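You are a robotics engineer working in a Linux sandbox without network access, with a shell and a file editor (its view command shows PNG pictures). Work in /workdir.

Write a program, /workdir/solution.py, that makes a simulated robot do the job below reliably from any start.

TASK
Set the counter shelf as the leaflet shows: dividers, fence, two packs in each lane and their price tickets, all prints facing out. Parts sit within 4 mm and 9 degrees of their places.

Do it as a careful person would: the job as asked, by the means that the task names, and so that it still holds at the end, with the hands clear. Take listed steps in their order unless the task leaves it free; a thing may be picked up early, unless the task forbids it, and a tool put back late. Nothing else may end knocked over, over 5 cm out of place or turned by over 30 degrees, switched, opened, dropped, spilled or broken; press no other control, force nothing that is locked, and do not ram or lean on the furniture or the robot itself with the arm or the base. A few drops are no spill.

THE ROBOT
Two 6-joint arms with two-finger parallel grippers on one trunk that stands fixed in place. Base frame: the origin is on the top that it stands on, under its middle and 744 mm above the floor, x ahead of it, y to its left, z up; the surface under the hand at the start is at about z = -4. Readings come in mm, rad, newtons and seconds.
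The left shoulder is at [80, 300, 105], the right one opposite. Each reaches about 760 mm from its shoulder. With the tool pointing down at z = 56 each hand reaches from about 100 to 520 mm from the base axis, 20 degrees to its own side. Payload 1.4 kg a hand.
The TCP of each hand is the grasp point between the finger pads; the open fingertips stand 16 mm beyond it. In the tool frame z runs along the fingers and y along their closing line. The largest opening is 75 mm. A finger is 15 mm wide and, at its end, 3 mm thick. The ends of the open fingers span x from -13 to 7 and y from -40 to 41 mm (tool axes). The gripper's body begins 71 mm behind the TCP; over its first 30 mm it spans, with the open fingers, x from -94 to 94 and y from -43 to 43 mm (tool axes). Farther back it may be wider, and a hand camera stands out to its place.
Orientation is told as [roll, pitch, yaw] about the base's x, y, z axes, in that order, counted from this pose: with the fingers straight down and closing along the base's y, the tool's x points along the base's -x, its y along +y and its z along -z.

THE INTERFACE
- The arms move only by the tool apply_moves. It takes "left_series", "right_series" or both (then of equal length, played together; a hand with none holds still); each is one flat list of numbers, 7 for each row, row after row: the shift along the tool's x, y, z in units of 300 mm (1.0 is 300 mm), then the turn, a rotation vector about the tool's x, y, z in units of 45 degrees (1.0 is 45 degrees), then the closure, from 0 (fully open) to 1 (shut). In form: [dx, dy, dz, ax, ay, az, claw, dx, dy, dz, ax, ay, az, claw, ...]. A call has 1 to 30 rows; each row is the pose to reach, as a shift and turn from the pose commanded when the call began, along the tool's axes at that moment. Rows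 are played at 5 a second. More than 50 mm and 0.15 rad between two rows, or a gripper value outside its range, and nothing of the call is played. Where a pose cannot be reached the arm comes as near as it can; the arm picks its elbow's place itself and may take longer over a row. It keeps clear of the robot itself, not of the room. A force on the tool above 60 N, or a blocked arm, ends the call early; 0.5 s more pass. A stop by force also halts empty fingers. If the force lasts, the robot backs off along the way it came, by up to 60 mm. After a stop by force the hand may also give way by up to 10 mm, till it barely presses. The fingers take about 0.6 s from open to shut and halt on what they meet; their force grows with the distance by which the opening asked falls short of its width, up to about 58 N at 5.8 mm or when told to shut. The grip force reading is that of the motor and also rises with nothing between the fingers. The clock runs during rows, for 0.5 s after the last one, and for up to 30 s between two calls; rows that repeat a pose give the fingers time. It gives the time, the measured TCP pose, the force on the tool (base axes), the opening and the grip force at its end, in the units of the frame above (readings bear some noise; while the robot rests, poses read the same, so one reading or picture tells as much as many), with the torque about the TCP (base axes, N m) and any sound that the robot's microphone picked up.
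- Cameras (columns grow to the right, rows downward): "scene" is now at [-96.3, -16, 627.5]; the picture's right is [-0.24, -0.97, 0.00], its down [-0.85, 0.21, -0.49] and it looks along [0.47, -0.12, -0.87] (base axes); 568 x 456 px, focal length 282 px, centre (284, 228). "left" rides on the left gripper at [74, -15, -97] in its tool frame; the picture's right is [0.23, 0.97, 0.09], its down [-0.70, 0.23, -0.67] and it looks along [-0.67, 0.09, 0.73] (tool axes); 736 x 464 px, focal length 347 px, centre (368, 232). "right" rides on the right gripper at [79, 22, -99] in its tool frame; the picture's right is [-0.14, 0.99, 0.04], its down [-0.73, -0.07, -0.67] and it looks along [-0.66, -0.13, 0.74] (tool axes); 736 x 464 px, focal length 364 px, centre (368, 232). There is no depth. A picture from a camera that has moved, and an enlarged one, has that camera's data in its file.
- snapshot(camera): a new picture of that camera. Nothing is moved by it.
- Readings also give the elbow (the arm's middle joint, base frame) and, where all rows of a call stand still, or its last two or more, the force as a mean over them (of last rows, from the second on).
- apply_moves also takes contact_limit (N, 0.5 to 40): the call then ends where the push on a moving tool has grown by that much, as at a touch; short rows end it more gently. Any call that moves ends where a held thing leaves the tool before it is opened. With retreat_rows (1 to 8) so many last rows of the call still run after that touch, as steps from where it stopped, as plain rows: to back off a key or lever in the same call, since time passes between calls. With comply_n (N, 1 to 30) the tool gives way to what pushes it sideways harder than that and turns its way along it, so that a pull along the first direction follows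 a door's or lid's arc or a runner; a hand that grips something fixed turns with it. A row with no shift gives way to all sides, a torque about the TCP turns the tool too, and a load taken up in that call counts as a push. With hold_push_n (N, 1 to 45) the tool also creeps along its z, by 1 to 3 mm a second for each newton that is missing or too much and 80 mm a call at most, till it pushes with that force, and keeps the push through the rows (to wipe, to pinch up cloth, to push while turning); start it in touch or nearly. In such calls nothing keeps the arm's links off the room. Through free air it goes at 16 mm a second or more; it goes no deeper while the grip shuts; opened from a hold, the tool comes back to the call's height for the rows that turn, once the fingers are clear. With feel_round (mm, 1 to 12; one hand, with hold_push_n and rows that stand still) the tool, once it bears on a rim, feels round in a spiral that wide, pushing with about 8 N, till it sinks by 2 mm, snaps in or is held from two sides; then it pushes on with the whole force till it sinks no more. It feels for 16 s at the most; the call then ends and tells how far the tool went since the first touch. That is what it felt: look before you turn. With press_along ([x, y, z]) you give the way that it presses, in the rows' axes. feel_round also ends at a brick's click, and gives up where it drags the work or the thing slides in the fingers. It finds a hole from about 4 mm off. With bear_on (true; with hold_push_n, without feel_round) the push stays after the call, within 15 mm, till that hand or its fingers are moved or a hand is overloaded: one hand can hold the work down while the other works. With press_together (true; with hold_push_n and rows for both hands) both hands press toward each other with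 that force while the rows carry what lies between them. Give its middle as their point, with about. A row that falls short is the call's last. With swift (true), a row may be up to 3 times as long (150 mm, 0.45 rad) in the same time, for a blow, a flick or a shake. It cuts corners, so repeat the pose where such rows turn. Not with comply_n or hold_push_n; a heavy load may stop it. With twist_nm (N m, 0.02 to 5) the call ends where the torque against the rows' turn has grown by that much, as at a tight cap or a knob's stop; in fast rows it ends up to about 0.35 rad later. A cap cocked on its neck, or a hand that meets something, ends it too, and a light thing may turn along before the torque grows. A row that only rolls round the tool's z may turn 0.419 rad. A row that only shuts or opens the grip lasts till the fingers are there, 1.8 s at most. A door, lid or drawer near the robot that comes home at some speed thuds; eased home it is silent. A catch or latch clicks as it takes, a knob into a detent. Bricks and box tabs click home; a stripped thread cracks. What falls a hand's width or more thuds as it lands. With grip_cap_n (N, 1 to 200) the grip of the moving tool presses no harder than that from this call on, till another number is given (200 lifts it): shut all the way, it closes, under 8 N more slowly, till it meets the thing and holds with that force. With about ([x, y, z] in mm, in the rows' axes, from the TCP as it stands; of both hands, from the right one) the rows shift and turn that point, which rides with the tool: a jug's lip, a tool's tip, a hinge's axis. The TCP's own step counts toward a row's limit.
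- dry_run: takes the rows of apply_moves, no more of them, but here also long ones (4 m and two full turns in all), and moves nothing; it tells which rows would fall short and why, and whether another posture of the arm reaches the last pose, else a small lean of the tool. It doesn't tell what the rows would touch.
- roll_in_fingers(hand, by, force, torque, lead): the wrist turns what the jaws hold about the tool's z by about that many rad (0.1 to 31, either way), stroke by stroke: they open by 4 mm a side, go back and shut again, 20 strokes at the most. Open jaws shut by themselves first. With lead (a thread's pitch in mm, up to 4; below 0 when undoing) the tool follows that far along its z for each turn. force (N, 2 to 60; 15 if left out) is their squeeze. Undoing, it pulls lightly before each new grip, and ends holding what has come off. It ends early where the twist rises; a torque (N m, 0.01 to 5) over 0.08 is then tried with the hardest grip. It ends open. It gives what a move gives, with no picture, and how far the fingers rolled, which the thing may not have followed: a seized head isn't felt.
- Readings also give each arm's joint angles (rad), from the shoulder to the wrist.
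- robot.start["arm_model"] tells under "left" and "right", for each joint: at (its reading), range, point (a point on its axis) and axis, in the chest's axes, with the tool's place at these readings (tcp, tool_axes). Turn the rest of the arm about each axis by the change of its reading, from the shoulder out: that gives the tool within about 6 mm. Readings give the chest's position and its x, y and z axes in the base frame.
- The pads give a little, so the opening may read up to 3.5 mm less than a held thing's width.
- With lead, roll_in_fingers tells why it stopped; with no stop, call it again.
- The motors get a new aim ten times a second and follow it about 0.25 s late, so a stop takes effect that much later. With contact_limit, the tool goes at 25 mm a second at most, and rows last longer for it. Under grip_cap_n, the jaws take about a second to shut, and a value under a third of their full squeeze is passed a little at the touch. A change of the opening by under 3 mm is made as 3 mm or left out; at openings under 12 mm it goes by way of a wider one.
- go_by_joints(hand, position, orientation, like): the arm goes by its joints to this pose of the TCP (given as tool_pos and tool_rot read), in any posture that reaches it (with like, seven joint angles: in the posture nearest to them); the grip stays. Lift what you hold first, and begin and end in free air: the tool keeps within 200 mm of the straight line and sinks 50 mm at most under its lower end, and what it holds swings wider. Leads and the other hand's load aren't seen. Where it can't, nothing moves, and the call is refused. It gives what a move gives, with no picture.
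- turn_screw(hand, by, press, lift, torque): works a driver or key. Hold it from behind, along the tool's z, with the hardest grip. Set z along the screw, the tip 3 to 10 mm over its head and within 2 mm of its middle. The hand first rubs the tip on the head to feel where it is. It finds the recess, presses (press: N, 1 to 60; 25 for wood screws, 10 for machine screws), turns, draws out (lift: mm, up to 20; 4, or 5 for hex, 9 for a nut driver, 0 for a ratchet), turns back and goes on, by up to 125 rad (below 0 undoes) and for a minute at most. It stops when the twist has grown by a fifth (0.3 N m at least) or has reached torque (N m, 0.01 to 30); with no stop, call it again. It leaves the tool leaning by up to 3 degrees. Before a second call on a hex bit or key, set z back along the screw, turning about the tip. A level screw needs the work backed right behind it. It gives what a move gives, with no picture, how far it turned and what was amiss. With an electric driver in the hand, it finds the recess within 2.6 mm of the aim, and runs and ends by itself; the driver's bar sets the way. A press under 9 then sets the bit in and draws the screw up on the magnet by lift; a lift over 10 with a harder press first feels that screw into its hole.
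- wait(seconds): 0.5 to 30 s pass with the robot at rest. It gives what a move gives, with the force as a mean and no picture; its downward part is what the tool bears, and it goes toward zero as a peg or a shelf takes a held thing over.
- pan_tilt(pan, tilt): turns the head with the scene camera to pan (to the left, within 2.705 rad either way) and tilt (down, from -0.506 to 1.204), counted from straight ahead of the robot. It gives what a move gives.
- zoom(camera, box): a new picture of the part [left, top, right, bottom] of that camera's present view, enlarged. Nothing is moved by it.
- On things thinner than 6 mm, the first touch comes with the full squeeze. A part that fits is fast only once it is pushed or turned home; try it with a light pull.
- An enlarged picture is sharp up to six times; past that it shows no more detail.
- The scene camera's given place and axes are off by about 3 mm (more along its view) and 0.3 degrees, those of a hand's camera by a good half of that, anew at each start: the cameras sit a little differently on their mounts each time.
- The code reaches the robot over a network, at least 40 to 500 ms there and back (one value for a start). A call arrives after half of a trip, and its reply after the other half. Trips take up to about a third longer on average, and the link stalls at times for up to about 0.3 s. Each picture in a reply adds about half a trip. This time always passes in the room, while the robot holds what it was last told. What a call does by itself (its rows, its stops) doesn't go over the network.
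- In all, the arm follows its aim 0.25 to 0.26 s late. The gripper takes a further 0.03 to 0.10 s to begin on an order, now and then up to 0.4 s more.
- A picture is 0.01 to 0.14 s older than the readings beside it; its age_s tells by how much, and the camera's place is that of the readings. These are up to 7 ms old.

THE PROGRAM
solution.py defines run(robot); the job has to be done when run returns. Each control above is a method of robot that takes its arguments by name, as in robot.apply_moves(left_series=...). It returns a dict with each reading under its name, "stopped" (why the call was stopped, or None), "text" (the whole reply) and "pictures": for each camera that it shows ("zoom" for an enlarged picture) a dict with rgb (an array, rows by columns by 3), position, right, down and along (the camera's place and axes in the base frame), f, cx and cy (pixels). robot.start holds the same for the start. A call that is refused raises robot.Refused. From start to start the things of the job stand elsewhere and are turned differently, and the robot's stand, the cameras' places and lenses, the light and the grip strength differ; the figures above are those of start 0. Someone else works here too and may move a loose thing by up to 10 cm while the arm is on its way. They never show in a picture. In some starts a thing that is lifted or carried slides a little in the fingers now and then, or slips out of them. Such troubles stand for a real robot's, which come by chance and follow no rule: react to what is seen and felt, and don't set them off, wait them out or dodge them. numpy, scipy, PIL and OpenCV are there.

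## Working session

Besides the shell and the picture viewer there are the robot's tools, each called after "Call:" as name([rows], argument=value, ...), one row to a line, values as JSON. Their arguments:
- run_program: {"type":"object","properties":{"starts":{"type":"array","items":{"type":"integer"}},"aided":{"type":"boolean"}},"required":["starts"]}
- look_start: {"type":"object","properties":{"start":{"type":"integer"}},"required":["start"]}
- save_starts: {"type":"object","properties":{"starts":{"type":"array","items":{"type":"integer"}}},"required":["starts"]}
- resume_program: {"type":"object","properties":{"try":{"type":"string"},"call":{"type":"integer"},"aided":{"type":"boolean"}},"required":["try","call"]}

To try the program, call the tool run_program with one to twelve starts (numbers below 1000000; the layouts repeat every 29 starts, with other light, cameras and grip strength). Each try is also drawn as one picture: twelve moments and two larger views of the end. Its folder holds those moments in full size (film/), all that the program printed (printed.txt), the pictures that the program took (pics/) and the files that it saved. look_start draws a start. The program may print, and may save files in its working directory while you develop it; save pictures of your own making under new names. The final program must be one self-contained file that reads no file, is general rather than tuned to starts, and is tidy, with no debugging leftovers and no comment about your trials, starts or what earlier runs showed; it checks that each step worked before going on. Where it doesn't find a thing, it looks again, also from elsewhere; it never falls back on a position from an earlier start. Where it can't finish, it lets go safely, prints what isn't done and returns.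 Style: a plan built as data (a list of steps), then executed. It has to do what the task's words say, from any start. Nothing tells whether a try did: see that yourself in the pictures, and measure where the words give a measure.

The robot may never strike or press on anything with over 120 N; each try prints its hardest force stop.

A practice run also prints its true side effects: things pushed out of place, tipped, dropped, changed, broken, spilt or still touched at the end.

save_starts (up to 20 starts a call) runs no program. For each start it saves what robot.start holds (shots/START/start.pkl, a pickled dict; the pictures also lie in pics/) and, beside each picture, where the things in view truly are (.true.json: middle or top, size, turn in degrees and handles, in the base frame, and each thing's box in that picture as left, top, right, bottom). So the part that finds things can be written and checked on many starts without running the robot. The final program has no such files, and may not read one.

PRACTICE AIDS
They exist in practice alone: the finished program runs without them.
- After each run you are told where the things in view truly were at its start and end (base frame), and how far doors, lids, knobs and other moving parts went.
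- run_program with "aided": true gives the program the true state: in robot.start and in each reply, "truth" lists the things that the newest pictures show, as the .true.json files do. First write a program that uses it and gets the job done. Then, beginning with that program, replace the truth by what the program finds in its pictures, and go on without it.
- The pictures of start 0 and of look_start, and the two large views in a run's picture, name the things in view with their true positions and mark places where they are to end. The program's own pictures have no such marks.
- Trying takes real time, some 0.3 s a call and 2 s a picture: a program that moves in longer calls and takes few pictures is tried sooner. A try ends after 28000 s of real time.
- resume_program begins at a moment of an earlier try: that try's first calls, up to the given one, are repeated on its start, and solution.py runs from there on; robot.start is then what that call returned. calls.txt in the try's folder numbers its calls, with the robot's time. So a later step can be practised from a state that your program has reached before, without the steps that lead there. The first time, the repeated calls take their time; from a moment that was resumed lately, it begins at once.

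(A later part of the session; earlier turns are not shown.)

Call:
run_program(starts=[31,32,38,39,45,49,50,51,52,54,55,56], aided=true)

```text
start 31: the program ran to its end; ended at 1531 s after 1452 calls; force stops 0; side effects: none; picture: runs/037_start31/film.png
truly, at the start (base frame, mm): counter shelf middle [367.0, -149.0, 52.0], turned 103.0 degrees; shelf divider middle [238.0, 159.0, 19.0], turned -79.0 degrees; shelf divider middle [229.0, 131.0, 19.0], turned -72.0 degrees; shelf divider middle [239.0, 82.0, 19.0], turned -79.0 degrees; front fence middle [246.0, -138.0, 14.0], turned -79.0 degrees; tape pack middle [405.0, -384.0, 29.0], turned -163.0 degrees; tape pack middle [293.0, 209.0, 29.0], turned -30.0 degrees; red price ticket middle [296.0, -363.0, 14.0], turned -79.0 degrees; crayon box middle [488.0, -96.0, 36.0], turned -179.0 degrees; crayon box middle [332.0, 301.0, 36.0], turned -20.0 degrees; yellow price ticket middle [339.0, -347.0, 14.0], turned 101.0 degrees; chalk box middle [218.0, -375.0, 32.0], turned 5.0 degrees; chalk box middle [231.0, 280.0, 32.0], turned 151.0 degrees; blue price ticket middle [355.0, -425.0, 14.0], turned 100.0 degrees; glue stick pack middle [492.0, -179.0, 34.0], turned -136.0 degrees; glue stick pack middle [225.0, -500.0, 34.0], turned -133.0 degrees
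truly, at the end (base frame, mm): counter shelf middle [367.0, -149.0, 52.0], turned 103.0 degrees; shelf divider middle [331.0, -92.0, 29.0], turned 103.0 degrees; shelf divider middle [348.0, -153.0, 29.0], turned -76.0 degrees; shelf divider middle [362.0, -216.0, 29.0], turned -77.0 degrees; front fence middle [393.0, -142.0, 23.0], turned 104.0 degrees; tape pack middle [349.0, -252.0, 44.0], turned 104.0 degrees; tape pack middle [387.0, -242.0, 44.0], turned 103.0 degrees; red price ticket middle [442.0, -229.0, 23.0], turned 104.0 degrees; crayon box middle [333.0, -189.0, 51.0], turned 103.0 degrees; crayon box middle [373.0, -180.0, 51.0], turned 104.0 degrees; yellow price ticket middle [428.0, -167.0, 23.0], turned 103.0 degrees; chalk box middle [319.0, -126.0, 47.0], turned 102.0 degrees; chalk box middle [360.0, -118.0, 47.0], turned 103.0 degrees; blue price ticket middle [413.0, -105.0, 23.0], turned 104.0 degrees; glue stick pack middle [304.0, -66.0, 49.0], turned 103.0 degrees; glue stick pack middle [342.0, -55.0, 49.0], turned 103.0 degrees
cpu 190 calls 1448
judge 15 ['orange ticket None']

start 32: the program ran to its end; ended at 3946 s after 3495 calls; force stops 0; side effects: lane tape broken; picture: runs/037_start32/film.png
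truly, at the start (base frame, mm): counter shelf middle [290.0, -272.0, 58.0], turned -99.0 degrees; shelf divider middle [223.0, -5.0, 22.0], turned -93.0 degrees; shelf divider middle [221.0, -46.0, 22.0], turned -93.0 degrees; shelf divider middle [216.0, -76.0, 22.0], turned -96.0 degrees; front fence middle [174.0, -299.0, 15.0], turned -93.0 degrees; tape pack middle [439.0, -139.0, 32.0], turned 68.0 degrees; tape pack middle [203.0, 47.0, 32.0], turned -157.0 degrees; red price ticket middle [175.0, -609.0, 15.0], turned -101.0 degrees; crayon box middle [412.0, -364.0, 40.0], turned -149.0 degrees; crayon box middle [85.0, -577.0, 40.0], turned 87.0 degrees; yellow price ticket middle [196.0, -608.0, 15.0], turned -103.0 degrees; chalk box middle [355.0, -541.0, 36.0], turned -159.0 degrees; chalk box middle [368.0, -46.0, 36.0], turned 149.0 degrees; blue price ticket middle [218.0, -520.0, 15.0], turned -93.0 degrees; glue stick pack middle [245.0, -676.0, 38.0], turned 44.0 degrees; glue stick pack middle [35.0, -489.0, 38.0], turned 102.0 degrees
truly, at the end (base frame, mm): counter shelf middle [290.0, -272.0, 58.0], turned -99.0 degrees; shelf divider middle [301.0, -346.0, 32.0], turned -99.0 degrees; shelf divider middle [324.0, -206.0, 32.0], turned -99.0 degrees; shelf divider middle [313.0, -276.0, 32.0], turned -99.0 degrees; front fence middle [260.0, -267.0, 26.0], turned 81.0 degrees; tape pack middle [354.0, -174.0, 49.0], turned -99.0 degrees; red price ticket middle [246.0, -158.0, 26.0], turned -99.0 degrees; crayon box middle [340.0, -244.0, 57.0], turned -99.0 degrees; crayon box middle [295.0, -238.0, 57.0], turned -99.0 degrees; yellow price ticket middle [235.0, -227.0, 26.0], turned -99.0 degrees; chalk box middle [328.0, -313.0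, 53.0], turned -99.0 degrees; chalk box middle [285.0, -307.0, 53.0], turned -99.0 degrees; blue price ticket middle [224.0, -297.0, 26.0], turned -99.0 degrees; glue stick pack middle [272.0, -376.0, 55.0], turned -100.0 degrees; glue stick pack middle [316.0, -385.0, 55.0], turned -99.0 degrees; orange price ticket middle [213.0, -367.0, 26.0], turned -99.0 degrees
cpu 597 calls 3491
judge 15 ['red pack ([-0.7, 47.4, 0.9], 0.0, 0)']

start 38: the program ran to its end; ended at 1263 s after 1071 calls; force stops 0; side effects: none; picture: runs/037_start38/film.png
truly, at the start (base frame, mm): counter shelf middle [335.0, -23.0, 62.0], turned -95.0 degrees; shelf divider middle [276.0, 288.0, 27.0], turned -90.0 degrees; shelf divider middle [265.0, 246.0, 27.0], turned -96.0 degrees; shelf divider middle [266.0, 223.0, 27.0], turned -92.0 degrees; front fence middle [222.0, 10.0, 21.0], turned -92.0 degrees; tape pack middle [157.0, 104.0, 37.0], turned -153.0 degrees; tape pack middle [437.0, -260.0, 37.0], turned 141.0 degrees; red price ticket middle [228.0, -291.0, 21.0], turned -82.0 degrees; crayon box middle [493.0, 145.0, 45.0], turned -103.0 degrees; crayon box middle [330.0, -345.0, 45.0], turned -101.0 degrees; yellow price ticket middle [276.0, -225.0, 21.0], turned -92.0 degrees; chalk box middle [370.0, 405.0, 41.0], turned -169.0 degrees; chalk box middle [308.0, 348.0, 41.0], turned 25.0 degrees; blue price ticket middle [239.0, -206.0, 21.0], turned -104.0 degrees; glue stick pack middle [472.0, -67.0, 43.0], turned -81.0 degrees; glue stick pack middle [143.0, -28.0, 43.0], turned -178.0 degrees
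truly, at the end (base frame, mm): counter shelf middle [335.0, -23.0, 62.0], turned -95.0 degrees; shelf divider middle [352.0, -94.0, 37.0], turned -95.0 degrees; shelf divider middle [357.0, -25.0, 37.0], turned -95.0 degrees; shelf divider middle [364.0, 43.0, 37.0], turned -95.0 degrees; front fence middle [307.0, -21.0, 31.0], turned -95.0 degrees; tape pack middle [386.0, 75.0, 53.0], turned -96.0 degrees; tape pack middle [346.0, 78.0, 53.0], turned -96.0 degrees; red price ticket middle [286.0, 85.0, 31.0], turned -95.0 degrees; crayon box middle [340.0, 11.0, 61.0], turned -96.0 degrees; crayon box middle [382.0, 7.0, 61.0], turned -95.0 degrees; yellow price ticket middle [280.0, 17.0, 31.0], turned -95.0 degrees; chalk box middle [374.0, -61.0, 57.0], turned -96.0 degrees; chalk box middle [332.0, -57.0, 57.0], turned -95.0 degrees; blue price ticket middle [273.0, -52.0, 31.0], turned -95.0 degrees; glue stick pack middle [325.0, -126.0, 59.0], turned -95.0 degrees; glue stick pack middle [369.0, -128.0, 59.0], turned -95.0 degrees
cpu 140 calls 1067
judge 15 ['orange ticket None']

start 39: the program ran to its end; ended at 1395 s after 1869 calls; force stops 0; side effects: none; picture: runs/037_start39/film.png
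truly, at the start (base frame, mm): counter shelf middle [374.0, -24.0, 52.0], turned -64.0 degrees; shelf divider middle [217.0, 176.0, 18.0], turned -90.0 degrees; shelf divider middle [219.0, 149.0, 18.0], turned -84.0 degrees; shelf divider middle [226.0, 123.0, 18.0], turned -78.0 degrees; front fence middle [239.0, -97.0, 12.0], turned -78.0 degrees; tape pack middle [425.0, 272.0, 28.0], turned 118.0 degrees; tape pack middle [416.0, 178.0, 28.0], turned -104.0 degrees; red price ticket middle [338.0, -302.0, 12.0], turned -78.0 degrees; crayon box middle [334.0, -517.0, 35.0], turned 172.0 degrees; crayon box middle [510.0, -359.0, 35.0], turned -37.0 degrees; yellow price ticket middle [355.0, -376.0, 12.0], turned 102.0 degrees; chalk box middle [324.0, 264.0, 32.0], turned -108.0 degrees; chalk box middle [601.0, -307.0, 32.0], turned -145.0 degrees; blue price ticket middle [306.0, -310.0, 12.0], turned 109.0 degrees; glue stick pack middle [401.0, -264.0, 33.0], turned 157.0 degrees; glue stick pack middle [153.0, 242.0, 33.0], turned 151.0 degrees
truly, at the end (base frame, mm): counter shelf middle [374.0, -24.0, 52.0], turned -64.0 degrees; shelf divider middle [422.0, -73.0, 28.0], turned -64.0 degrees; shelf divider middle [392.0, -15.0, 28.0], turned -64.0 degrees; shelf divider middle [365.0, 44.0, 28.0], turned -64.0 degrees; front fence middle [350.0, -35.0, 22.0], turned -64.0 degrees; tape pack middle [332.0, 65.0, 43.0], turned -64.0 degrees; tape pack middle [370.0, 83.0, 43.0], turned -64.0 degrees; red price ticket middle [281.0, 39.0, 22.0], turned -64.0 degrees; crayon box middle [399.0, 24.0, 51.0], turned -64.0 degrees; crayon box middle [361.0, 5.0, 51.0], turned -64.0 degrees; yellow price ticket middle [309.0, -19.0, 22.0], turned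 -64.0 degrees; chalk box middle [425.0, -34.0, 47.0], turned -65.0 degrees; chalk box middle [389.0, -53.0, 47.0], turned -63.0 degrees; blue price ticket middle [338.0, -78.0, 22.0], turned -64.0 degrees; glue stick pack middle [454.0, -94.0, 49.0], turned -64.0 degrees; glue stick pack middle [418.0, -111.0, 49.0], turned -64.0 degrees
cpu 166 calls 1865
judge 15 ['orange ticket None']

start 45: the program ran to its end; ended at 1368 s after 1124 calls; force stops 0; side effects: none; picture: runs/037_start45/film.png
truly, at the start (base frame, mm): counter shelf middle [373.0, 41.0, 59.0], turned -71.0 degrees; shelf divider middle [330.0, 353.0, 27.0], turned -102.0 degrees; shelf divider middle [334.0, 324.0, 27.0], turned -111.0 degrees; shelf divider middle [300.0, 299.0, 27.0], turned -111.0 degrees; front fence middle [234.0, 75.0, 21.0], turned -102.0 degrees; tape pack middle [183.0, 117.0, 36.0], turned -103.0 degrees; tape pack middle [248.0, -285.0, 36.0], turned -173.0 degrees; red price ticket middle [194.0, -144.0, 21.0], turned -102.0 degrees; crayon box middle [353.0, -272.0, 44.0], turned 49.0 degrees; crayon box middle [237.0, 396.0, 44.0], turned 72.0 degrees; yellow price ticket middle [197.0, -228.0, 21.0], turned -87.0 degrees; chalk box middle [447.0, 289.0, 40.0], turned 168.0 degrees; chalk box middle [296.0, -165.0, 40.0], turned 60.0 degrees; blue price ticket middle [225.0, -142.0, 21.0], turned -85.0 degrees; glue stick pack middle [423.0, 408.0, 42.0], turned 95.0 degrees; glue stick pack middle [419.0, -383.0, 42.0], turned -60.0 degrees
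truly, at the end (base frame, mm): counter shelf middle [373.0, 41.0, 59.0], turned -71.0 degrees; shelf divider middle [391.0, 48.0, 36.0], turned -71.0 degrees; shelf divider middle [413.0, -11.0, 36.0], turned -71.0 degrees; shelf divider middle [372.0, 108.0, 36.0], turned -71.0 degrees; front fence middle [348.0, 34.0, 31.0], turned -71.0 degrees; tape pack middle [380.0, 144.0, 51.0], turned -72.0 degrees; tape pack middle [342.0, 131.0, 51.0], turned -71.0 degrees; red price ticket middle [291.0, 113.0, 31.0], turned -71.0 degrees; crayon box middle [400.0, 84.0, 58.0], turned -71.0 degrees; crayon box middle [364.0, 71.0, 58.0], turned -71.0 degrees; yellow price ticket middle [311.0, 54.0, 31.0], turned -71.0 degrees; chalk box middle [421.0, 24.0, 55.0], turned -72.0 degrees; chalk box middle [383.0, 13.0, 55.0], turned -71.0 degrees; blue price ticket middle [331.0, -6.0, 31.0], turned -71.0 degrees; glue stick pack middle [403.0, -47.0, 57.0], turned -71.0 degrees; glue stick pack middle [441.0, -35.0, 57.0], turned -71.0 degrees
cpu 165 calls 1120
judge 15 ['orange ticket None']

start 49: the program ran to its end; ended at 1260 s after 1320 calls; force stops 0; side effects: none; picture: runs/037_start49/film.png
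truly, at the start (base frame, mm): counter shelf middle [347.0, 1.0, 61.0], turned -71.0 degrees; shelf divider middle [245.0, 255.0, 26.0], turned -93.0 degrees; shelf divider middle [243.0, 215.0, 26.0], turned -83.0 degrees; shelf divider middle [236.0, 174.0, 26.0], turned -88.0 degrees; front fence middle [228.0, -53.0, 20.0], turned -85.0 degrees; tape pack middle [478.0, 271.0, 36.0], turned -53.0 degrees; tape pack middle [85.0, 128.0, 36.0], turned 14.0 degrees; red price ticket middle [308.0, -347.0, 20.0], turned -85.0 degrees; crayon box middle [458.0, -340.0, 44.0], turned 58.0 degrees; crayon box middle [333.0, 274.0, 44.0], turned 137.0 degrees; yellow price ticket middle [301.0, -268.0, 20.0], turned 95.0 degrees; chalk box middle [140.0, -19.0, 40.0], turned 13.0 degrees; chalk box middle [374.0, -266.0, 40.0], turned 174.0 degrees; blue price ticket middle [279.0, -347.0, 20.0], turned 97.0 degrees; glue stick pack middle [320.0, -446.0, 42.0], turned -59.0 degrees; glue stick pack middle [492.0, -15.0, 42.0], turned -68.0 degrees
truly, at the end (base frame, mm): counter shelf middle [347.0, 1.0, 61.0], turned -71.0 degrees; shelf divider middle [390.0, -56.0, 36.0], turned -71.0 degrees; shelf divider middle [368.0, 9.0, 36.0], turned -71.0 degrees; shelf divider middle [346.0, 73.0, 36.0], turned -71.0 degrees; front fence middle [320.0, -9.0, 30.0], turned -71.0 degrees; tape pack middle [313.0, 99.0, 52.0], turned -72.0 degrees; tape pack middle [355.0, 114.0, 52.0], turned -71.0 degrees; red price ticket middle [258.0, 78.0, 30.0], turned -71.0 degrees; crayon box middle [336.0, 34.0, 60.0], turned -71.0 degrees; crayon box middle [376.0, 47.0, 60.0], turned -71.0 degrees; yellow price ticket middle [280.0, 15.0, 30.0], turned -71.0 degrees;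 chalk box middle [400.0, -17.0, 56.0], turned -71.0 degrees; chalk box middle [358.0, -30.0, 56.0], turned -71.0 degrees; blue price ticket middle [302.0, -50.0, 30.0], turned -71.0 degrees; glue stick pack middle [421.0, -79.0, 58.0], turned -70.0 degrees; glue stick pack middle [377.0, -95.0, 58.0], turned -72.0 degrees
cpu 148 calls 1316
judge 14 ['orange pack ([-1.2, -3.4, 1.0], -1.0, 0)', 'orange ticket None']

start 50: the program ran to its end; ended at 1607 s after 1694 calls; force stops 0; side effects: none; picture: runs/037_start50/film.png
truly, at the start (base frame, mm): counter shelf middle [314.0, -95.0, 53.0], turned -89.0 degrees; shelf divider middle [238.0, 148.0, 19.0], turned -87.0 degrees; shelf divider middle [228.0, 119.0, 19.0], turned -83.0 degrees; shelf divider middle [228.0, 79.0, 19.0], turned -76.0 degrees; front fence middle [221.0, -148.0, 13.0], turned -87.0 degrees; tape pack middle [455.0, -24.0, 28.0], turned -83.0 degrees; tape pack middle [136.0, 230.0, 28.0], turned 78.0 degrees; crayon box middle [550.0, -494.0, 36.0], turned -62.0 degrees; crayon box middle [487.0, -161.0, 36.0], turned 58.0 degrees; chalk box middle [274.0, 221.0, 32.0], turned -58.0 degrees; chalk box middle [490.0, -258.0, 32.0], turned -23.0 degrees; blue price ticket middle [241.0, -368.0, 13.0], turned -87.0 degrees; glue stick pack middle [264.0, -549.0, 34.0], turned 146.0 degrees; glue stick pack middle [342.0, 159.0, 34.0], turned 123.0 degrees; orange price ticket middle [269.0, -367.0, 13.0], turned -105.0 degrees; tester sign middle [441.0, 346.0, 50.0], turned -84.0 degrees
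truly, at the end (base frame, mm): counter shelf middle [314.0, -95.0, 53.0], turned -89.0 degrees; shelf divider middle [336.0, -160.0, 28.0], turned -89.0 degrees; shelf divider middle [336.0, -94.0, 28.0], turned -89.0 degrees; shelf divider middle [334.0, -28.0, 28.0], turned -89.0 degrees; front fence middle [286.0, -94.0, 23.0], turned -89.0 degrees; tape pack middle [354.0, 5.0, 44.0], turned -90.0 degrees; tape pack middle [313.0, 5.0, 44.0], turned -89.0 degrees; red price ticket middle [254.0, 4.0, 23.0], turned -89.0 degrees; crayon box middle [314.0, -62.0, 52.0], turned -89.0 degrees; crayon box middle [355.0, -61.0, 52.0], turned -89.0 degrees; yellow price ticket middle [256.0, -63.0, 23.0], turned -89.0 degrees; chalk box middle [314.0, -128.0, 48.0], turned -89.0 degrees; chalk box middle [356.0, -127.0, 48.0], turned -89.0 degrees; blue price ticket middle [257.0, -129.0, 23.0], turned -89.0 degrees; glue stick pack middle [358.0, -193.0, 50.0], turned -89.0 degrees; glue stick pack middle [316.0, -195.0, 50.0], turned -88.0 degrees
cpu 201 calls 1690
judge 15 ['orange ticket None']

start 51: the program ran to its end; ended at 2001 s after 1663 calls; force stops 0; side effects: none; picture: runs/037_start51/film.png
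truly, at the start (base frame, mm): counter shelf middle [293.0, 113.0, 56.0], turned -95.0 degrees; shelf divider middle [265.0, 386.0, 22.0], turned -99.0 degrees; shelf divider middle [257.0, 351.0, 22.0], turned -96.0 degrees; shelf divider middle [244.0, 312.0, 22.0], turned -90.0 degrees; front fence middle [192.0, 78.0, 17.0], turned -94.0 degrees; tape pack middle [496.0, 366.0, 32.0], turned 70.0 degrees; tape pack middle [233.0, 490.0, 32.0], turned 162.0 degrees; red price ticket middle [229.0, -136.0, 17.0], turned 86.0 degrees; crayon box middle [407.0, 275.0, 39.0], turned -147.0 degrees; crayon box middle [508.0, -256.0, 39.0], turned 96.0 degrees; yellow price ticket middle [197.0, -208.0, 17.0], turned 92.0 degrees; chalk box middle [386.0, -275.0, 36.0], turned -25.0 degrees; chalk box middle [70.0, -144.0, 36.0], turned 159.0 degrees; blue price ticket middle [175.0, -141.0, 17.0], turned 86.0 degrees; glue stick pack middle [408.0, 155.0, 38.0], turned -23.0 degrees; glue stick pack middle [414.0, 60.0, 38.0], turned 112.0 degrees
truly, at the end (base frame, mm): counter shelf middle [293.0, 113.0, 56.0], turned -95.0 degrees; shelf divider middle [320.0, 176.0, 32.0], turned -95.0 degrees; shelf divider middle [314.0, 112.0, 32.0], turned -94.0 degrees; shelf divider middle [309.0, 47.0, 32.0], turned -94.0 degrees; front fence middle [266.0, 115.0, 26.0], turned -94.0 degrees; tape pack middle [301.0, 210.0, 47.0], turned -94.0 degrees; tape pack middle [341.0, 207.0, 47.0], turned -95.0 degrees; red price ticket middle [245.0, 214.0, 26.0], turned -94.0 degrees; crayon box middle [338.0, 142.0, 55.0], turned -95.0 degrees; crayon box middle [296.0, 145.0, 55.0], turned -95.0 degrees; yellow price ticket middle [239.0, 149.0, 26.0], turned -95.0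 degrees; chalk box middle [291.0, 81.0, 51.0], turned -95.0 degrees; chalk box middle [332.0, 77.0, 51.0], turned -95.0 degrees; blue price ticket middle [234.0, 85.0, 26.0], turned -94.0 degrees; glue stick pack middle [286.0, 16.0, 53.0], turned -94.0 degrees; glue stick pack middle [329.0, 14.0, 53.0], turned -95.0 degrees
cpu 210 calls 1659
judge 15 ['orange pack ([-2.0, 2.9, 0.7], 0.0, 0)']

start 52: the program ran to its end; ended at 3944 s after 2530 calls; force stops 0; side effects: lane tape broken; lane glue broken; picture: runs/037_start52/film.png
truly, at the start (base frame, mm): counter shelf middle [314.0, -103.0, 56.0], turned -83.0 degrees; shelf divider middle [273.0, 237.0, 21.0], turned -108.0 degrees; shelf divider middle [236.0, 203.0, 21.0], turned -95.0 degrees; shelf divider middle [255.0, 163.0, 21.0], turned -88.0 degrees; front fence middle [198.0, -56.0, 15.0], turned -96.0 degrees; tape pack middle [233.0, -474.0, 31.0], turned 171.0 degrees; tape pack middle [552.0, 246.0, 31.0], turned -144.0 degrees; red price ticket middle [219.0, -368.0, 15.0], turned -96.0 degrees; crayon box middle [119.0, -24.0, 39.0], turned -112.0 degrees; crayon box middle [0.0, -161.0, 39.0], turned -141.0 degrees; yellow price ticket middle [211.0, -291.0, 15.0], turned -98.0 degrees; chalk box middle [442.0, -171.0, 35.0], turned -153.0 degrees; chalk box middle [357.0, -364.0, 35.0], turned 85.0 degrees; blue price ticket middle [179.0, -283.0, 15.0], turned -96.0 degrees; glue stick pack middle [365.0, 170.0, 37.0], turned -42.0 degrees; glue stick pack middle [441.0, 149.0, 37.0], turned 53.0 degrees
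truly, at the end (base frame, mm): counter shelf middle [314.0, -103.0, 56.0], turned -83.0 degrees; shelf divider middle [344.0, -168.0, 31.0], turned -83.0 degrees; shelf divider middle [336.0, -100.0, 31.0], turned -84.0 degrees; shelf divider middle [328.0, -32.0, 31.0], turned -83.0 degrees; front fence middle [285.0, -106.0, 25.0], turned -83.0 degrees; tape pack middle [345.0, 7.0, 47.0], turned -85.0 degrees; tape pack middle [301.0, 1.0, 47.0], turned -84.0 degrees; red price ticket middle [243.0, -8.0, 25.0], turned -83.0 degrees; crayon box middle [354.0, -64.0, 55.0], turned -83.0 degrees; crayon box middle [310.0, -70.0, 55.0], turned -83.0 degrees; yellow price ticket middle [252.0, -76.0, 25.0], turned -83.0 degrees; chalk box middle [316.0, -136.0, 51.0], turned -83.0 degrees; chalk box middle [362.0, -132.0, 51.0], turned -84.0 degrees; blue price ticket middle [259.0, -144.0, 25.0], turned -83.0 degrees; glue stick pack middle [369.0, -197.0, 53.0], turned -85.0 degrees; glue stick pack middle [324.0, -205.0, 53.0], turned -83.0 degrees
cpu 620 calls 2526
judge 15 ['orange ticket None']

start 54: the program ran to its end; ended at 1990 s after 1267 calls; force stops 0; side effects: none; picture: runs/037_start54/film.png
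truly, at the start (base frame, mm): counter shelf middle [390.0, -92.0, 60.0], turned -68.0 degrees; shelf divider middle [210.0, 177.0, 24.0], turned -76.0 degrees; shelf divider middle [221.0, 137.0, 24.0], turned -76.0 degrees; shelf divider middle [252.0, 92.0, 24.0], turned -71.0 degrees; front fence middle [250.0, -119.0, 18.0], turned -76.0 degrees; tape pack middle [489.0, -265.0, 35.0], turned 121.0 degrees; tape pack middle [256.0, -395.0, 35.0], turned 149.0 degrees; red price ticket middle [341.0, -403.0, 18.0], turned -62.0 degrees; crayon box middle [124.0, -54.0, 43.0], turned 164.0 degrees; crayon box middle [404.0, 197.0, 43.0], turned -17.0 degrees; yellow price ticket middle [358.0, -317.0, 18.0], turned 104.0 degrees; chalk box middle [270.0, 333.0, 39.0], turned 52.0 degrees; chalk box middle [641.0, -405.0, 39.0], turned -42.0 degrees; blue price ticket middle [372.0, -410.0, 18.0], turned -78.0 degrees; glue stick pack middle [67.0, 130.0, 41.0], turned -178.0 degrees; glue stick pack middle [529.0, -491.0, 41.0], turned 144.0 degrees
truly, at the end (base frame, mm): counter shelf middle [390.0, -92.0, 60.0], turned -68.0 degrees; shelf divider middle [438.0, -149.0, 35.0], turned -68.0 degrees; shelf divider middle [412.0, -83.0, 35.0], turned -68.0 degrees; shelf divider middle [386.0, -18.0, 35.0], turned -68.0 degrees; front fence middle [362.0, -102.0, 28.0], turned -68.0 degrees; tape pack middle [353.0, 8.0, 51.0], turned -68.0 degrees; tape pack middle [392.0, 21.0, 51.0], turned -68.0 degrees; red price ticket middle [294.0, -17.0, 28.0], turned -68.0 degrees; crayon box middle [421.0, -41.0, 59.0], turned -68.0 degrees; crayon box middle [377.0, -60.0, 59.0], turned -68.0 degrees; yellow price ticket middle [320.0, -81.0, 28.0], turned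 -68.0 degrees; chalk box middle [445.0, -107.0, 55.0], turned -69.0 degrees; chalk box middle [403.0, -124.0, 55.0], turned -68.0 degrees; blue price ticket middle [346.0, -147.0, 28.0], turned -68.0 degrees; glue stick pack middle [469.0, -173.0, 57.0], turned -68.0 degrees; glue stick pack middle [429.0, -190.0, 57.0], turned -68.0 degrees
cpu 207 calls 1263
judge 15 ['orange ticket None']

start 55: the program ran to its end; ended at 1667 s after 1370 calls; force stops 0; side effects: none; picture: runs/037_start55/film.png
truly, at the start (base frame, mm): counter shelf middle [363.0, -88.0, 60.0], turned -94.0 degrees; shelf divider middle [249.0, 281.0, 23.0], turned -95.0 degrees; shelf divider middle [259.0, 243.0, 23.0], turned -106.0 degrees; shelf divider middle [253.0, 187.0, 23.0], turned -95.0 degrees; front fence middle [201.0, -22.0, 17.0], turned -95.0 degrees; tape pack middle [300.0, 353.0, 34.0], turned -119.0 degrees; tape pack middle [153.0, 89.0, 34.0], turned 13.0 degrees; red price ticket middle [186.0, -251.0, 17.0], turned 84.0 degrees; crayon box middle [488.0, -324.0, 42.0], turned 176.0 degrees; crayon box middle [412.0, 314.0, 42.0], turned -142.0 degrees; yellow price ticket middle [221.0, -331.0, 17.0], turned 84.0 degrees; chalk box middle [401.0, 165.0, 38.0], turned -94.0 degrees; chalk box middle [312.0, -312.0, 38.0], turned -45.0 degrees; blue price ticket middle [238.0, -244.0, 17.0], turned -95.0 degrees; glue stick pack middle [149.0, -42.0, 40.0], turned -130.0 degrees; glue stick pack middle [431.0, -409.0, 40.0], turned 79.0 degrees
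truly, at the end (base frame, mm): counter shelf middle [363.0, -88.0, 60.0], turned -94.0 degrees; shelf divider middle [382.0, -161.0, 34.0], turned 86.0 degrees; shelf divider middle [386.0, -89.0, 34.0], turned 86.0 degrees; shelf divider middle [391.0, -18.0, 34.0], turned -94.0 degrees; front fence middle [333.0, -86.0, 27.0], turned -94.0 degrees; tape pack middle [415.0, 17.0, 51.0], turned -94.0 degrees; tape pack middle [371.0, 20.0, 51.0], turned -94.0 degrees; red price ticket middle [308.0, 24.0, 27.0], turned -93.0 degrees; crayon box middle [366.0, -52.0, 59.0], turned -94.0 degrees; crayon box middle [409.0, -55.0, 59.0], turned -94.0 degrees; yellow price ticket middle [303.0, -48.0, 27.0], turned -94.0 degrees; chalk box middle [362.0, -123.0, 55.0], turned -94.0 degrees; chalk box middle [407.0, -126.0, 55.0], turned -94.0 degrees; blue price ticket middle [299.0, -119.0, 27.0], turned -94.0 degrees; glue stick pack middle [356.0, -196.0, 57.0], turned -94.0 degrees; glue stick pack middle [402.0, -198.0, 57.0], turned -93.0 degrees
cpu 184 calls 1366
judge 15 ['orange ticket None']

start 56: the program ran to its end; ended at 1667 s after 1299 calls; force stops 0; side effects: none; picture: runs/037_start56/film.png
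truly, at the start (base frame, mm): counter shelf middle [323.0, 97.0, 63.0], turned -100.0 degrees; shelf divider middle [271.0, 396.0, 26.0], turned -96.0 degrees; shelf divider middle [271.0, 374.0, 26.0], turned -94.0 degrees; shelf divider middle [252.0, 348.0, 26.0], turned -89.0 degrees; front fence middle [209.0, 138.0, 20.0], turned -94.0 degrees; tape pack middle [424.0, 487.0, 37.0], turned -142.0 degrees; tape pack middle [114.0, 129.0, 37.0], turned -142.0 degrees; red price ticket middle [260.0, -186.0, 20.0], turned -90.0 degrees; crayon box middle [156.0, -66.0, 45.0], turned 178.0 degrees; crayon box middle [156.0, -150.0, 45.0], turned 0.0 degrees; yellow price ticket middle [222.0, -167.0, 20.0], turned -86.0 degrees; chalk box middle [391.0, 339.0, 41.0], turned 14.0 degrees; chalk box middle [478.0, 292.0, 41.0], turned -163.0 degrees; blue price ticket middle [266.0, -108.0, 20.0], turned -90.0 degrees; glue stick pack middle [398.0, -159.0, 43.0], turned -8.0 degrees; glue stick pack middle [418.0, -230.0, 43.0], turned 31.0 degrees
truly, at the end (base frame, mm): counter shelf middle [324.0, 97.0, 63.0], turned -100.0 degrees; shelf divider middle [360.0, 163.0, 37.0], turned -101.0 degrees; shelf divider middle [347.0, 92.0, 37.0], turned -100.0 degrees; shelf divider middle [334.0, 22.0, 37.0], turned -100.0 degrees; front fence middle [294.0, 102.0, 31.0], turned -100.0 degrees; tape pack middle [388.0, 194.0, 54.0], turned -101.0 degrees; tape pack middle [344.0, 203.0, 54.0], turned -100.0 degrees; red price ticket middle [282.0, 213.0, 31.0], turned -100.0 degrees; crayon box middle [376.0, 122.0, 62.0], turned -101.0 degrees; crayon box middle [332.0, 132.0, 62.0], turned -101.0 degrees; yellow price ticket middle [269.0, 143.0, 31.0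], turned -100.0 degrees; chalk box middle [319.0, 61.0, 58.0], turned -100.0 degrees; chalk box middle [362.0, 53.0, 58.0], turned -101.0 degrees; blue price ticket middle [256.0, 73.0, 31.0], turned -100.0 degrees; glue stick pack middle [348.0, -17.0, 60.0], turned -101.0 degrees; glue stick pack middle [307.0, -9.0, 60.0], turned -100.0 degrees
cpu 175 calls 1295
judge 15 ['orange ticket None']
```

```bash
cd /workdir && cp -r src dev/old/src_037 && for s in 31 32 38 39 45 49 50 51 52 54 55 56; do echo "== $s"; grep -E "PRINT|STOP|SOUND" runs/037_start$s/log.txt | cut -c1-170 | head -40; done
```

```text
== 31
  1187 c1202 STOPPED stopped in row 5 (right hand): the held thing left the tool; the commanded pose is now the measured one
  1189 c1202 PRINT Setback: the right arm: stopped in row 5 (right hand): the held thing left the tool; the commanded pose is now the measured one.
  1189 c1202 PRINT The yellow pack has slipped out of the fingers.
  1528 c1448 PRINT The shelf is set as the leaflet shows.
== 32
   996 c1207 PRINT Setback: the orange pack is not where it was.
  1284 c1369 SOUND heard: crack
  1329 c1393 PRINT Setback: the red pack didn't stay where it was put.
  1378 c1454 SOUND heard: crack
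  1794 c1798 PRINT Setback: the red pack is not seen in the fingers.
  1794 c1798 PRINT The red pack has slipped out of the fingers.
  1973 c1876 PRINT Setback: no red pack is to be seen.
  2052 c1936 PRINT Setback: no red pack is to be seen.
  2120 c1994 PRINT Setback: no red pack is to be seen.
  2188 c2053 PRINT Setback: no red pack is to be seen.
  2278 c2119 PRINT Setback: no red pack is to be seen.
  2377 c2182 PRINT Setback: no red pack is to be seen.
  2427 c2238 PRINT Setback: no red pack is to be seen.
  2505 c2298 PRINT Setback: no red pack is to be seen.
  2552 c2352 STOPPED stopped in row 12 (right hand): the held thing left the tool; the commanded pose is now the measured one
  2552 c2352 SOUND heard: thud
  2556 c2352 PRINT Setback: the right arm: stopped in row 12 (right hand): the held thing left the tool; the commanded pose is now the measured one.
  2926 c2667 PRINT Setback: no red pack is to be seen.
  2996 c2726 PRINT Setback: no red pack is to be seen.
  3052 c2783 PRINT Setback: no red pack is to be seen.
  3124 c2848 PRINT Setback: the red pack is not where it was.
  3213 c2881 PRINT Setback: the fingers missed the red pack.
  3363 c2958 PRINT Setback: no red pack is to be seen.
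  3419 c3014 PRINT Setback: no red pack is to be seen.
  3474 c3070 PRINT Setback: no red pack is to be seen.
  3550 c3129 PRINT Setback: no red pack is to be seen.
  3605 c3186 PRINT Setback: no red pack is to be seen.
  3682 c3252 PRINT Setback: no red pack is to be seen.
  3754 c3312 PRINT Setback: no red pack is to be seen.
  3820 c3370 PRINT Setback: no red pack is to be seen.
  3865 c3426 PRINT Setback: no red pack is to be seen.
  3930 c3484 PRINT Setback: no red pack is to be seen.
  3942 c3491 PRINT Not done: red pack (back row), red pack (front row).
== 38
  1260 c1067 PRINT The shelf is set as the leaflet shows.
== 39
   932 c1453 PRINT Setback: the left arm: it fell short.
  1391 c1865 PRINT The shelf is set as the leaflet shows.
== 45
  1365 c1120 PRINT The shelf is set as the leaflet shows.
== 49
  1257 c1316 PRINT The shelf is set as the leaflet shows.
== 50
   654 c926 STOPPED stopped in row 8 (right hand): the held thing left the tool; the commanded pose is now the measured one
   658 c926 PRINT Setback: the right arm: stopped in row 8 (right hand): the held thing left the tool; the commanded pose is now the measured one.
   658 c926 PRINT The yellow pack has slipped out of the fingers.
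  1604 c1690 PRINT The shelf is set as the leaflet shows.
== 51
  1446 c1186 STOPPED stopped in row 6 (right hand): the held thing left the tool; the commanded pose is now the measured one
  1449 c1186 PRINT Setback: the right arm: stopped in row 6 (right hand): the held thing left the tool; the commanded pose is now the measured one.
  1449 c1186 PRINT The yellow pack has slipped out of the fingers.
  1998 c1659 PRINT The shelf is set as the leaflet shows.
== 52
   717 c557 SOUND heard: crack
  1138 c844 PRINT Setback: the fingers missed the orange pack.
  1215 c869 PRINT Setback: the orange pack is not where it was.
  1272 c892 PRINT Setback: the fingers missed the orange pack.
  1331 c917 PRINT Setback: the orange pack is not where it was.
  1410 c952 PRINT Setback: the fingers missed the orange pack.
  1487 c979 SOUND heard: crack
  1742 c1106 PRINT Setback: the fingers missed the orange pack.
  1816 c1127 PRINT Setback: the orange pack is not where it was.
  1896 c1152 PRINT Setback: the fingers missed the orange pack.
  2631 c1703 PRINT Setback: no way is found to bring the blue pack to its place.
  2631 c1705 PRINT Setback: no way is found to bring the blue pack to its place.
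  2631 c1707 PRINT Setback: no way is found to bring the blue pack to its place.
  2631 c1709 PRINT Setback: no way is found to bring the blue pack to its place.
  2631 c1711 PRINT Setback: no way is found to bring the blue pack to its place.
  2691 c1723 PRINT Setback: the orange pack is not where it was.
  2765 c1746 PRINT Setback: the orange pack is not where it was.
  2831 c1771 PRINT Setback: the fingers missed the orange pack.
  2890 c1794 PRINT Setback: the fingers missed the orange pack.
  3055 c1866 PRINT Setback: no orange pack is to be seen.
  3272 c2002 PRINT Setback: no orange pack is to be seen.
  3332 c2058 PRINT Setback: no orange pack is to be seen.
  3396 c2114 PRINT Setback: no orange pack is to be seen.
  3484 c2172 PRINT Setback: no orange pack is to be seen.
  3558 c2229 PRINT Setback: no orange pack is to be seen.
  3652 c2294 PRINT Setback: no orange pack is to be seen.
  3722 c2350 PRINT Setback: no orange pack is to be seen.
  3786 c2406 PRINT Setback: no orange pack is to be seen.
  3852 c2462 PRINT Setback: no orange pack is to be seen.
  3925 c2519 PRINT Setback: no orange pack is to be seen.
  3940 c2526 PRINT Not done: orange pack (back row).
== 54
  1985 c1263 PRINT The shelf is set as the leaflet shows.
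== 55
  1663 c1366 PRINT The shelf is set as the leaflet shows.
== 56
  1435 c1131 PRINT Setback: the yellow ticket doesn't go into its place.
  1664 c1295 PRINT The shelf is set as the leaflet shows.
```

```bash
cd /workdir && dev/lg.sh runs/037_start52 500 600 | cut -c1-230; cat dev/lg.sh
```

```text
#!/bin/bash
# lg.sh run c0 c1 [pattern]
awk -v a=$2 -v b=$3 '{n=substr($2,2)+0} n>=a&&n<=b' /workdir/runs/$1/log.txt | grep -E "${4:-.}" | sed -E 's/ +/ /g; s/\[ /[/g' | cut -c1-170awk: fatal: cannot open file `/workdir/runs/runs/037_start52/log.txt' for reading: No such file or directory
```

```bash
cd /workdir && awk '{c=substr($2,2)+0} c>=1330 && c<=1480' runs/037_start32/log.txt | grep -v -E "locate|  shelf" | cut -c1-230
```

```text
  1218 c1330   glide 9 off [-1.5  0.2 -1. ] trim [1.3 0.8 1.3]
  1218 c1332   part [True, True] [ 0.9  0.6 -0.5 -0.2 -0.1 -0. ]
  1218 c1332   hold pack [ 2.2  0.6 -0.2 -0.2 -0.1 -0. ] foot [ 0.6 -3.3 53.9 -0.8 -0.1 -0.2] ERR [0.9 0.5 0.3] t1 F [0.2, -0.7, -1.8]
  1221 c1333   glide 1 off [-0.3 -0.7 -0.7] trim [2.  0.7 1.4]
  1221 c1335   part [True, True] [ 1.   0.9 -0.6 -0.3 -0.1 -0.1]
  1221 c1335   hold pack [ 2.2  0.9 -0.2 -0.3 -0.1 -0.1] foot [ 0.2 -0.6 54.  -0.1  0.1 -0.1] ERR [ 1.1 -0.3  0.4] t0 F [-0.7, 0.7, -2.7]
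  1226 c1336   glide 5 off [-0.  -0.2  0.3] trim [2.1 0.9 1.4]
  1229 c1337   glide 5 off [ 0.2  0.9 -0.5] trim [2.1 0.9 1.4]
  1232 c1338   glide 5 off [-0.1  0.   0.6] trim [2.1 0.9 1.4]
  1236 c1339   glide 5 off [0.2 0.9 0.2] trim [2.1 0.9 1.4]
  1239 c1340   glide 5 off [0.5 0.3 0.7] trim [2.1 0.9 1.4]
  1239 c1342   part [True, True] [ 0.8  0.8 -0.5 -0.3 -0.2 -0.1]
  1239 c1342   hold pack [ 2.   0.8 -0.1 -0.3 -0.2 -0.1] foot [-2.7  1.3  2.1  0.   0.2 -0. ] ERR [-0.8  1.6 -0.2] t1 F [0.1, 0.2, -0.3]
  1243 c1343   glide 2 off [0.2 0.7 0.3] trim [2.1 0.9 1.4]
  1243 c1345   part [True, True] [ 0.8  0.9 -0.5 -0.3 -0.2 -0.1]
  1243 c1345   hold pack [ 2.   0.9 -0.2 -0.3 -0.2 -0.1] foot [ 0.2 -0.7  2.1 -0.1 -0.   0.1] ERR [-1.3  1.2 -0.1] t0 F [-0.8, 0.3, -1.5]
  1245 c1346   open 60.4 60.8 0.0
  1250 c1347   glide 14 off [ 1.  -0.7  0. ] trim [2.1 0.9 0.3]
  1250 c1349   refit orange pack False #232 s0.52/223 [-1.  -1.6  0.   0.   0.   0.1] front 43.3 top 9.5 [104.8  44.7  62.5   0.   -0.    0. ] ERR [-1.5  1.9 -0.3] t0
  1253 c1352   refit orange pack True #233 s0.60/352 [-0.6 -1.2  0.   0.  -0.  -3.7] front 43.3 top 9.5 [105.   43.1  62.5   0.1  -0.    0.3] ERR [-1.2  0.3 -0.3] t0
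  1253 c1352 STEP pack orange True
  1266 c1357   refit divider True #235 s0.85/131 [-0.1  0.  -0.   0.  -0.  -0. ] front 0.0 [ 69.8  21.6  40.8   0.1   0.2 -89.9] ERR [-0.7 -0.6  0.7] t0
  1266 c1357   refit divider True #236 s0.84/157 [ 0.2 -0.  -0.  -0.  -0.  -0. ] front 0.0 [  0.   22.8  40.6   0.2   0.5 -89.9] ERR [-0.3 -0.3  0.5] t0
  1266 c1357   refit divider True #237 s0.83/180 [-0.1  0.1 -0.1 -0.  -0.   0. ] front 0.0 [-70.6  22.3  41.1   0.3   0.5 -89.9] ERR [-0.9 -0.7  1.1] t0
  1266 c1357   refit fence True #238 s0.91/440 [-0.   0.1  0.  -0.   0.   0. ] front 0.0 [ -0.4 -29.3  33.5   0.1  -0.1   0.1] ERR [-0.2  0.7 -0.7] t0
  1266 c1357   refit yellow pack True #239 s0.92/289 [ 0.1 -0.   0.   0.  -0.   0. ] front 13.4 [-35.   44.6  64.6   0.1   0.1   0.1] ERR [ 0.   0.2 -0.2] t0
  1266 c1357   refit red pack True #240 s0.90/349 [-0.1 -0.   0.1  0.  -0.1 -0. ] front 11.0 [-105.7   44.5   56.5    0.1    0.1   -0.2] ERR [-0.7  0.1 -0.4] t0
  1266 c1357   refit orange pack True #241 s0.63/169 [ 1.  -0.8  0.   0.  -0.   3.4] front 44.9 top 11.0 [105.4  43.4  62.5   0.1   0.    1.6] ERR [-0.9  0.5 -0.3] t0
  1266 c1357   refit blue pack True #242 s0.90/185 [-0.1  0.  -0.   0.  -0.1 -0. ] front 10.7 [34.2 43.9 60.4  0.1  0.   0.3] ERR [ 0.1  0.5 -0.4] t0
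  1266 c1359 MOVE red pack ('right', 'relay', 3.4, [436.0, -140.0], [144.0, 48.0], 'z', [0.0, 0.0, -1.0], 'y', [0.0, 1.0, 0.0])
  1276 c1363   open 56.7 56.8 0.1
  1276 c1364   refit red pack True #244 s0.91/150 [-0.2  0.  -0.2 -0.   0.  -0.1] front 0.7 False ERR [-0.4  0.6 -0.5] t0
  1280 c1365   glide 5 off [ 1.6 -1.   0.8] trim [2.1 0.9 0.3]
  1280 c1366   refit red pack True #245 s0.91/149 [-0.1 -0.   0.1 -0.   0.  -0.1] front 0.7 False ERR [-0.3  0.5 -0.4] t0
  1284 c1367   glide 8 off [ 0.3 -0.2 -0.4] trim [1.3 1.3 0.2]
  1284 c1368   refit red pack True #246 s0.92/149 [ 0.5  0.2  0.4 -0.   0.  -0. ] front 0.7 False ERR [-0.6  1.   0. ] t0
  1284 c1369 SOUND heard: crack
  1287 c1369   open 0 35.3 9.6
  1291 c1370   glide 6 off [ 1.  -0.3 -0.7] trim [1.2 1.3 1.2]
  1296 c1377   part [True, None] [-2.1  0.2 11.  -0.   1.4  0. ]
  1296 c1377   hold pack [-2.8  0.2 10.  -0.   1.2  0. ] foot [ 5.1  1.2 22.6  0.8  0.7  0.2] ERR [-2.6  1.8 -7.3] t1 F [1.5, 2.7, 2.0]
  1300 c1378   glide 3 off [ 1.   0.5 -0.7] trim [0.9 1.4 1.3]
  1300 c1380   part [True, None] [-2.1  0.2 10.9 -0.1  1.4  0. ]
  1300 c1380   hold pack [-2.8  0.2  9.9 -0.1  1.1  0. ] foot [ 1.6 -0.1 16.7 -0.3 -0.1  0. ] ERR [-2.   1.7 -7.3] t1 F [-0.5, -0.3, -1.7]
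  1304 c1381   glide 4 off [ 0.9  0.1 -0.3] trim [0.6 1.2 1.4]
  1308 c1382   glide 4 off [ 1.  0. -1.] trim [0.6 1.2 1.4]
  1310 c1383   glide 2 off [0.7 0.5 0.1] trim [0.6 1.2 1.4]
  1313 c1384   glide 2 off [-0.3  1.2  2.9] trim [0.6 1.2 1.4]
  1316 c1385   glide 3 off [-0.7  0.3  6.4] trim [0.6 1.2 1.4]
  1319 c1386   glide 1 off [ 0.1  0.4 -0. ] trim [0.6 1.2 1.4]
  1320 c1387   open 56.7 56.2 0.0
  1325 c1388   glide 14 off [ 0.2  0.2 -1.6] trim [0.6 1.2 0.3]
  1325 c1390   refit red pack False #247 s0.48/155 [-2.6  0.7  0.  -0.   0.   0.4] front 0.7 False ERR [-2.2  2.3 -0.2] t0
  1329 c1393   refit red pack False #248 s0.53/386 [-1.  -0.4  0.3 -0.  -0.  -2.5] front 0.7 False ERR [-2.2  2.3 -0.2] t0
  1329 c1393 PRINT Setback: the red pack didn't stay where it was put.
  1341 c1400   anyhow red pack 2 0.45 [141.  46.  36.] ERR [ 0.3 -0.   0.1] t0
  1355 c1403   anyhow red pack 3 0.51 [140.  47.  36.] ERR [-0.7 -1.1 -0.1] t0
  1355 c1403   refit red pack True #249 s0.56/559 [ 0.7 -1.2  0.3 -0.  -0.   0. ] front 0.0 top 0.0 False ERR [ 0.3 -0.2  0.3] t0
  1355 c1403 HUNT red pack (array([141.,  46.,  36.]), [-0.0, -0.0, 1.0]) top 2.5 front 2.1 ERR [ 0.3 -0.2  0.3] t0
  1355 c1443 MOVE red pack ('right', 'shelf', 0.5, [141.0, 46.0], [305.0, -168.0], 'z', [0.0, 0.47, -0.88], 'y', [-1.0, 0.0, 0.0])
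  1369 c1447   open 71.1 71.2 0.0
  1369 c1448   refit red pack True #253 s0.81/140 [-0.8  1.4  0.2  0.   0.   0.4] front 2.1 top 2.5 False ERR [-1.  -1.2  0.5] t0
  1372 c1449   glide 4 off [ 0.2 -0.1 -1.4] trim [0.6 1.2 0.3]
  1372 c1450   refit red pack True #255 s0.83/140 [ 0.4 -0.   0.2  0.   0.   0. ] front 5.2 top 4.0 False ERR [-1.  -0.8  0.7] t0
  1376 c1451   glide 7 off [ 0.2  1.3 -0. ] trim [0.6 1.3 0.5]
  1376 c1452   refit red pack True #256 s0.78/155 [ 0.3 -0.   0.3 -0.  -0.  -0. ] front 8.7 top 5.5 False ERR [-1.1 -0.5  1. ] t0
  1378 c1453   open 0 50.0 9.3
  1378 c1454 SOUND heard: crack
  1382 c1454   glide 6 off [ 0.9 -0.9 -1.3] trim [0.5 0.7 1.2]
  1388 c1461   part [True, True] [ 0.2 -0.   0.1  0.   0.1 -0. ]
  1388 c1461   hold pack [ 1.3 -0.  -1.   0.   0.  -0. ] foot [ -7.6 -12.6  78.9  -0.    0.6   0.8] ERR [0.8 2.8 0.3] t1 F [0.2, -1.2, -0.5]
  1394 c1462   glide 8 off [-0.6  0.8  0.9] trim [0.2 1.  1.3]
  1394 c1464   part [True, True] [-1.1 -0.1  2.6  0.   1.4 -0. ]
  1394 c1464   hold pack [ 0.  -0.1  1.4  0.   1.3 -0. ] foot [-1.   0.4 53.8 -1.2  0.1 -0. ] ERR [ 1.   3.7 -1.1] t1 F [-1.1, 0.0, -0.5]
  1398 c1465   glide 5 off [-0.3 -0.1  0.6] trim [0.4 0.8 1.2]
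  1401 c1466   glide 5 off [-0.2  0.4  0.2] trim [0.4 0.8 1.2]
  1405 c1467   glide 5 off [-0.   0.4  0.4] trim [0.4 0.8 1.2]
  1408 c1468   glide 5 off [-0.4 -1.  -0.6] trim [0.4 0.8 1.2]
  1411 c1469   glide 4 off [-0.2 -0.1  0.9] trim [0.4 0.8 1.2]
  1411 c1471   part [True, True] [-1.1 -0.1  2.6  0.   1.4 -0. ]
  1411 c1471   hold pack [-0.  -0.1  1.4  0.   1.3 -0. ] foot [ 1.2 -0.1  2.9  0.2 -0.1 -0.3] ERR [ 0.9  3.8 -1.6] t2 F [1.3, -0.5, -1.5]
  1415 c1472   glide 1 off [-0.4 -0.2 -0. ] trim [0.4 0.8 1.2]
  1415 c1474   part [True, True] [-1.1 -0.1  2.5  0.   1.3 -0. ]
  1415 c1474   hold pack [-0.  -0.1  1.3  0.   1.2 -0. ] foot [ 0.2 -0.4  1.3  0.1 -0.3  0.1] ERR [ 0.7  3.8 -1.2] t2 F [-1.4, -0.4, -1.6]
  1417 c1475   open 61.7 61.6 0.1
  1423 c1476   glide 15 off [ 0.7 -0.7  0.5] trim [0.4 0.8 0.3]
  1423 c1478   refit red pack True #262 s0.56/172 [ 0.5  1.1 -0.  -0.   0.   0.7] front 12.7 top 7.0 [-105.9    0.7   56.4   -0.    -0.     0.5] ERR [-1.1  2.3 -0.5] t0
  1423 c1478 STEP pack red True
```

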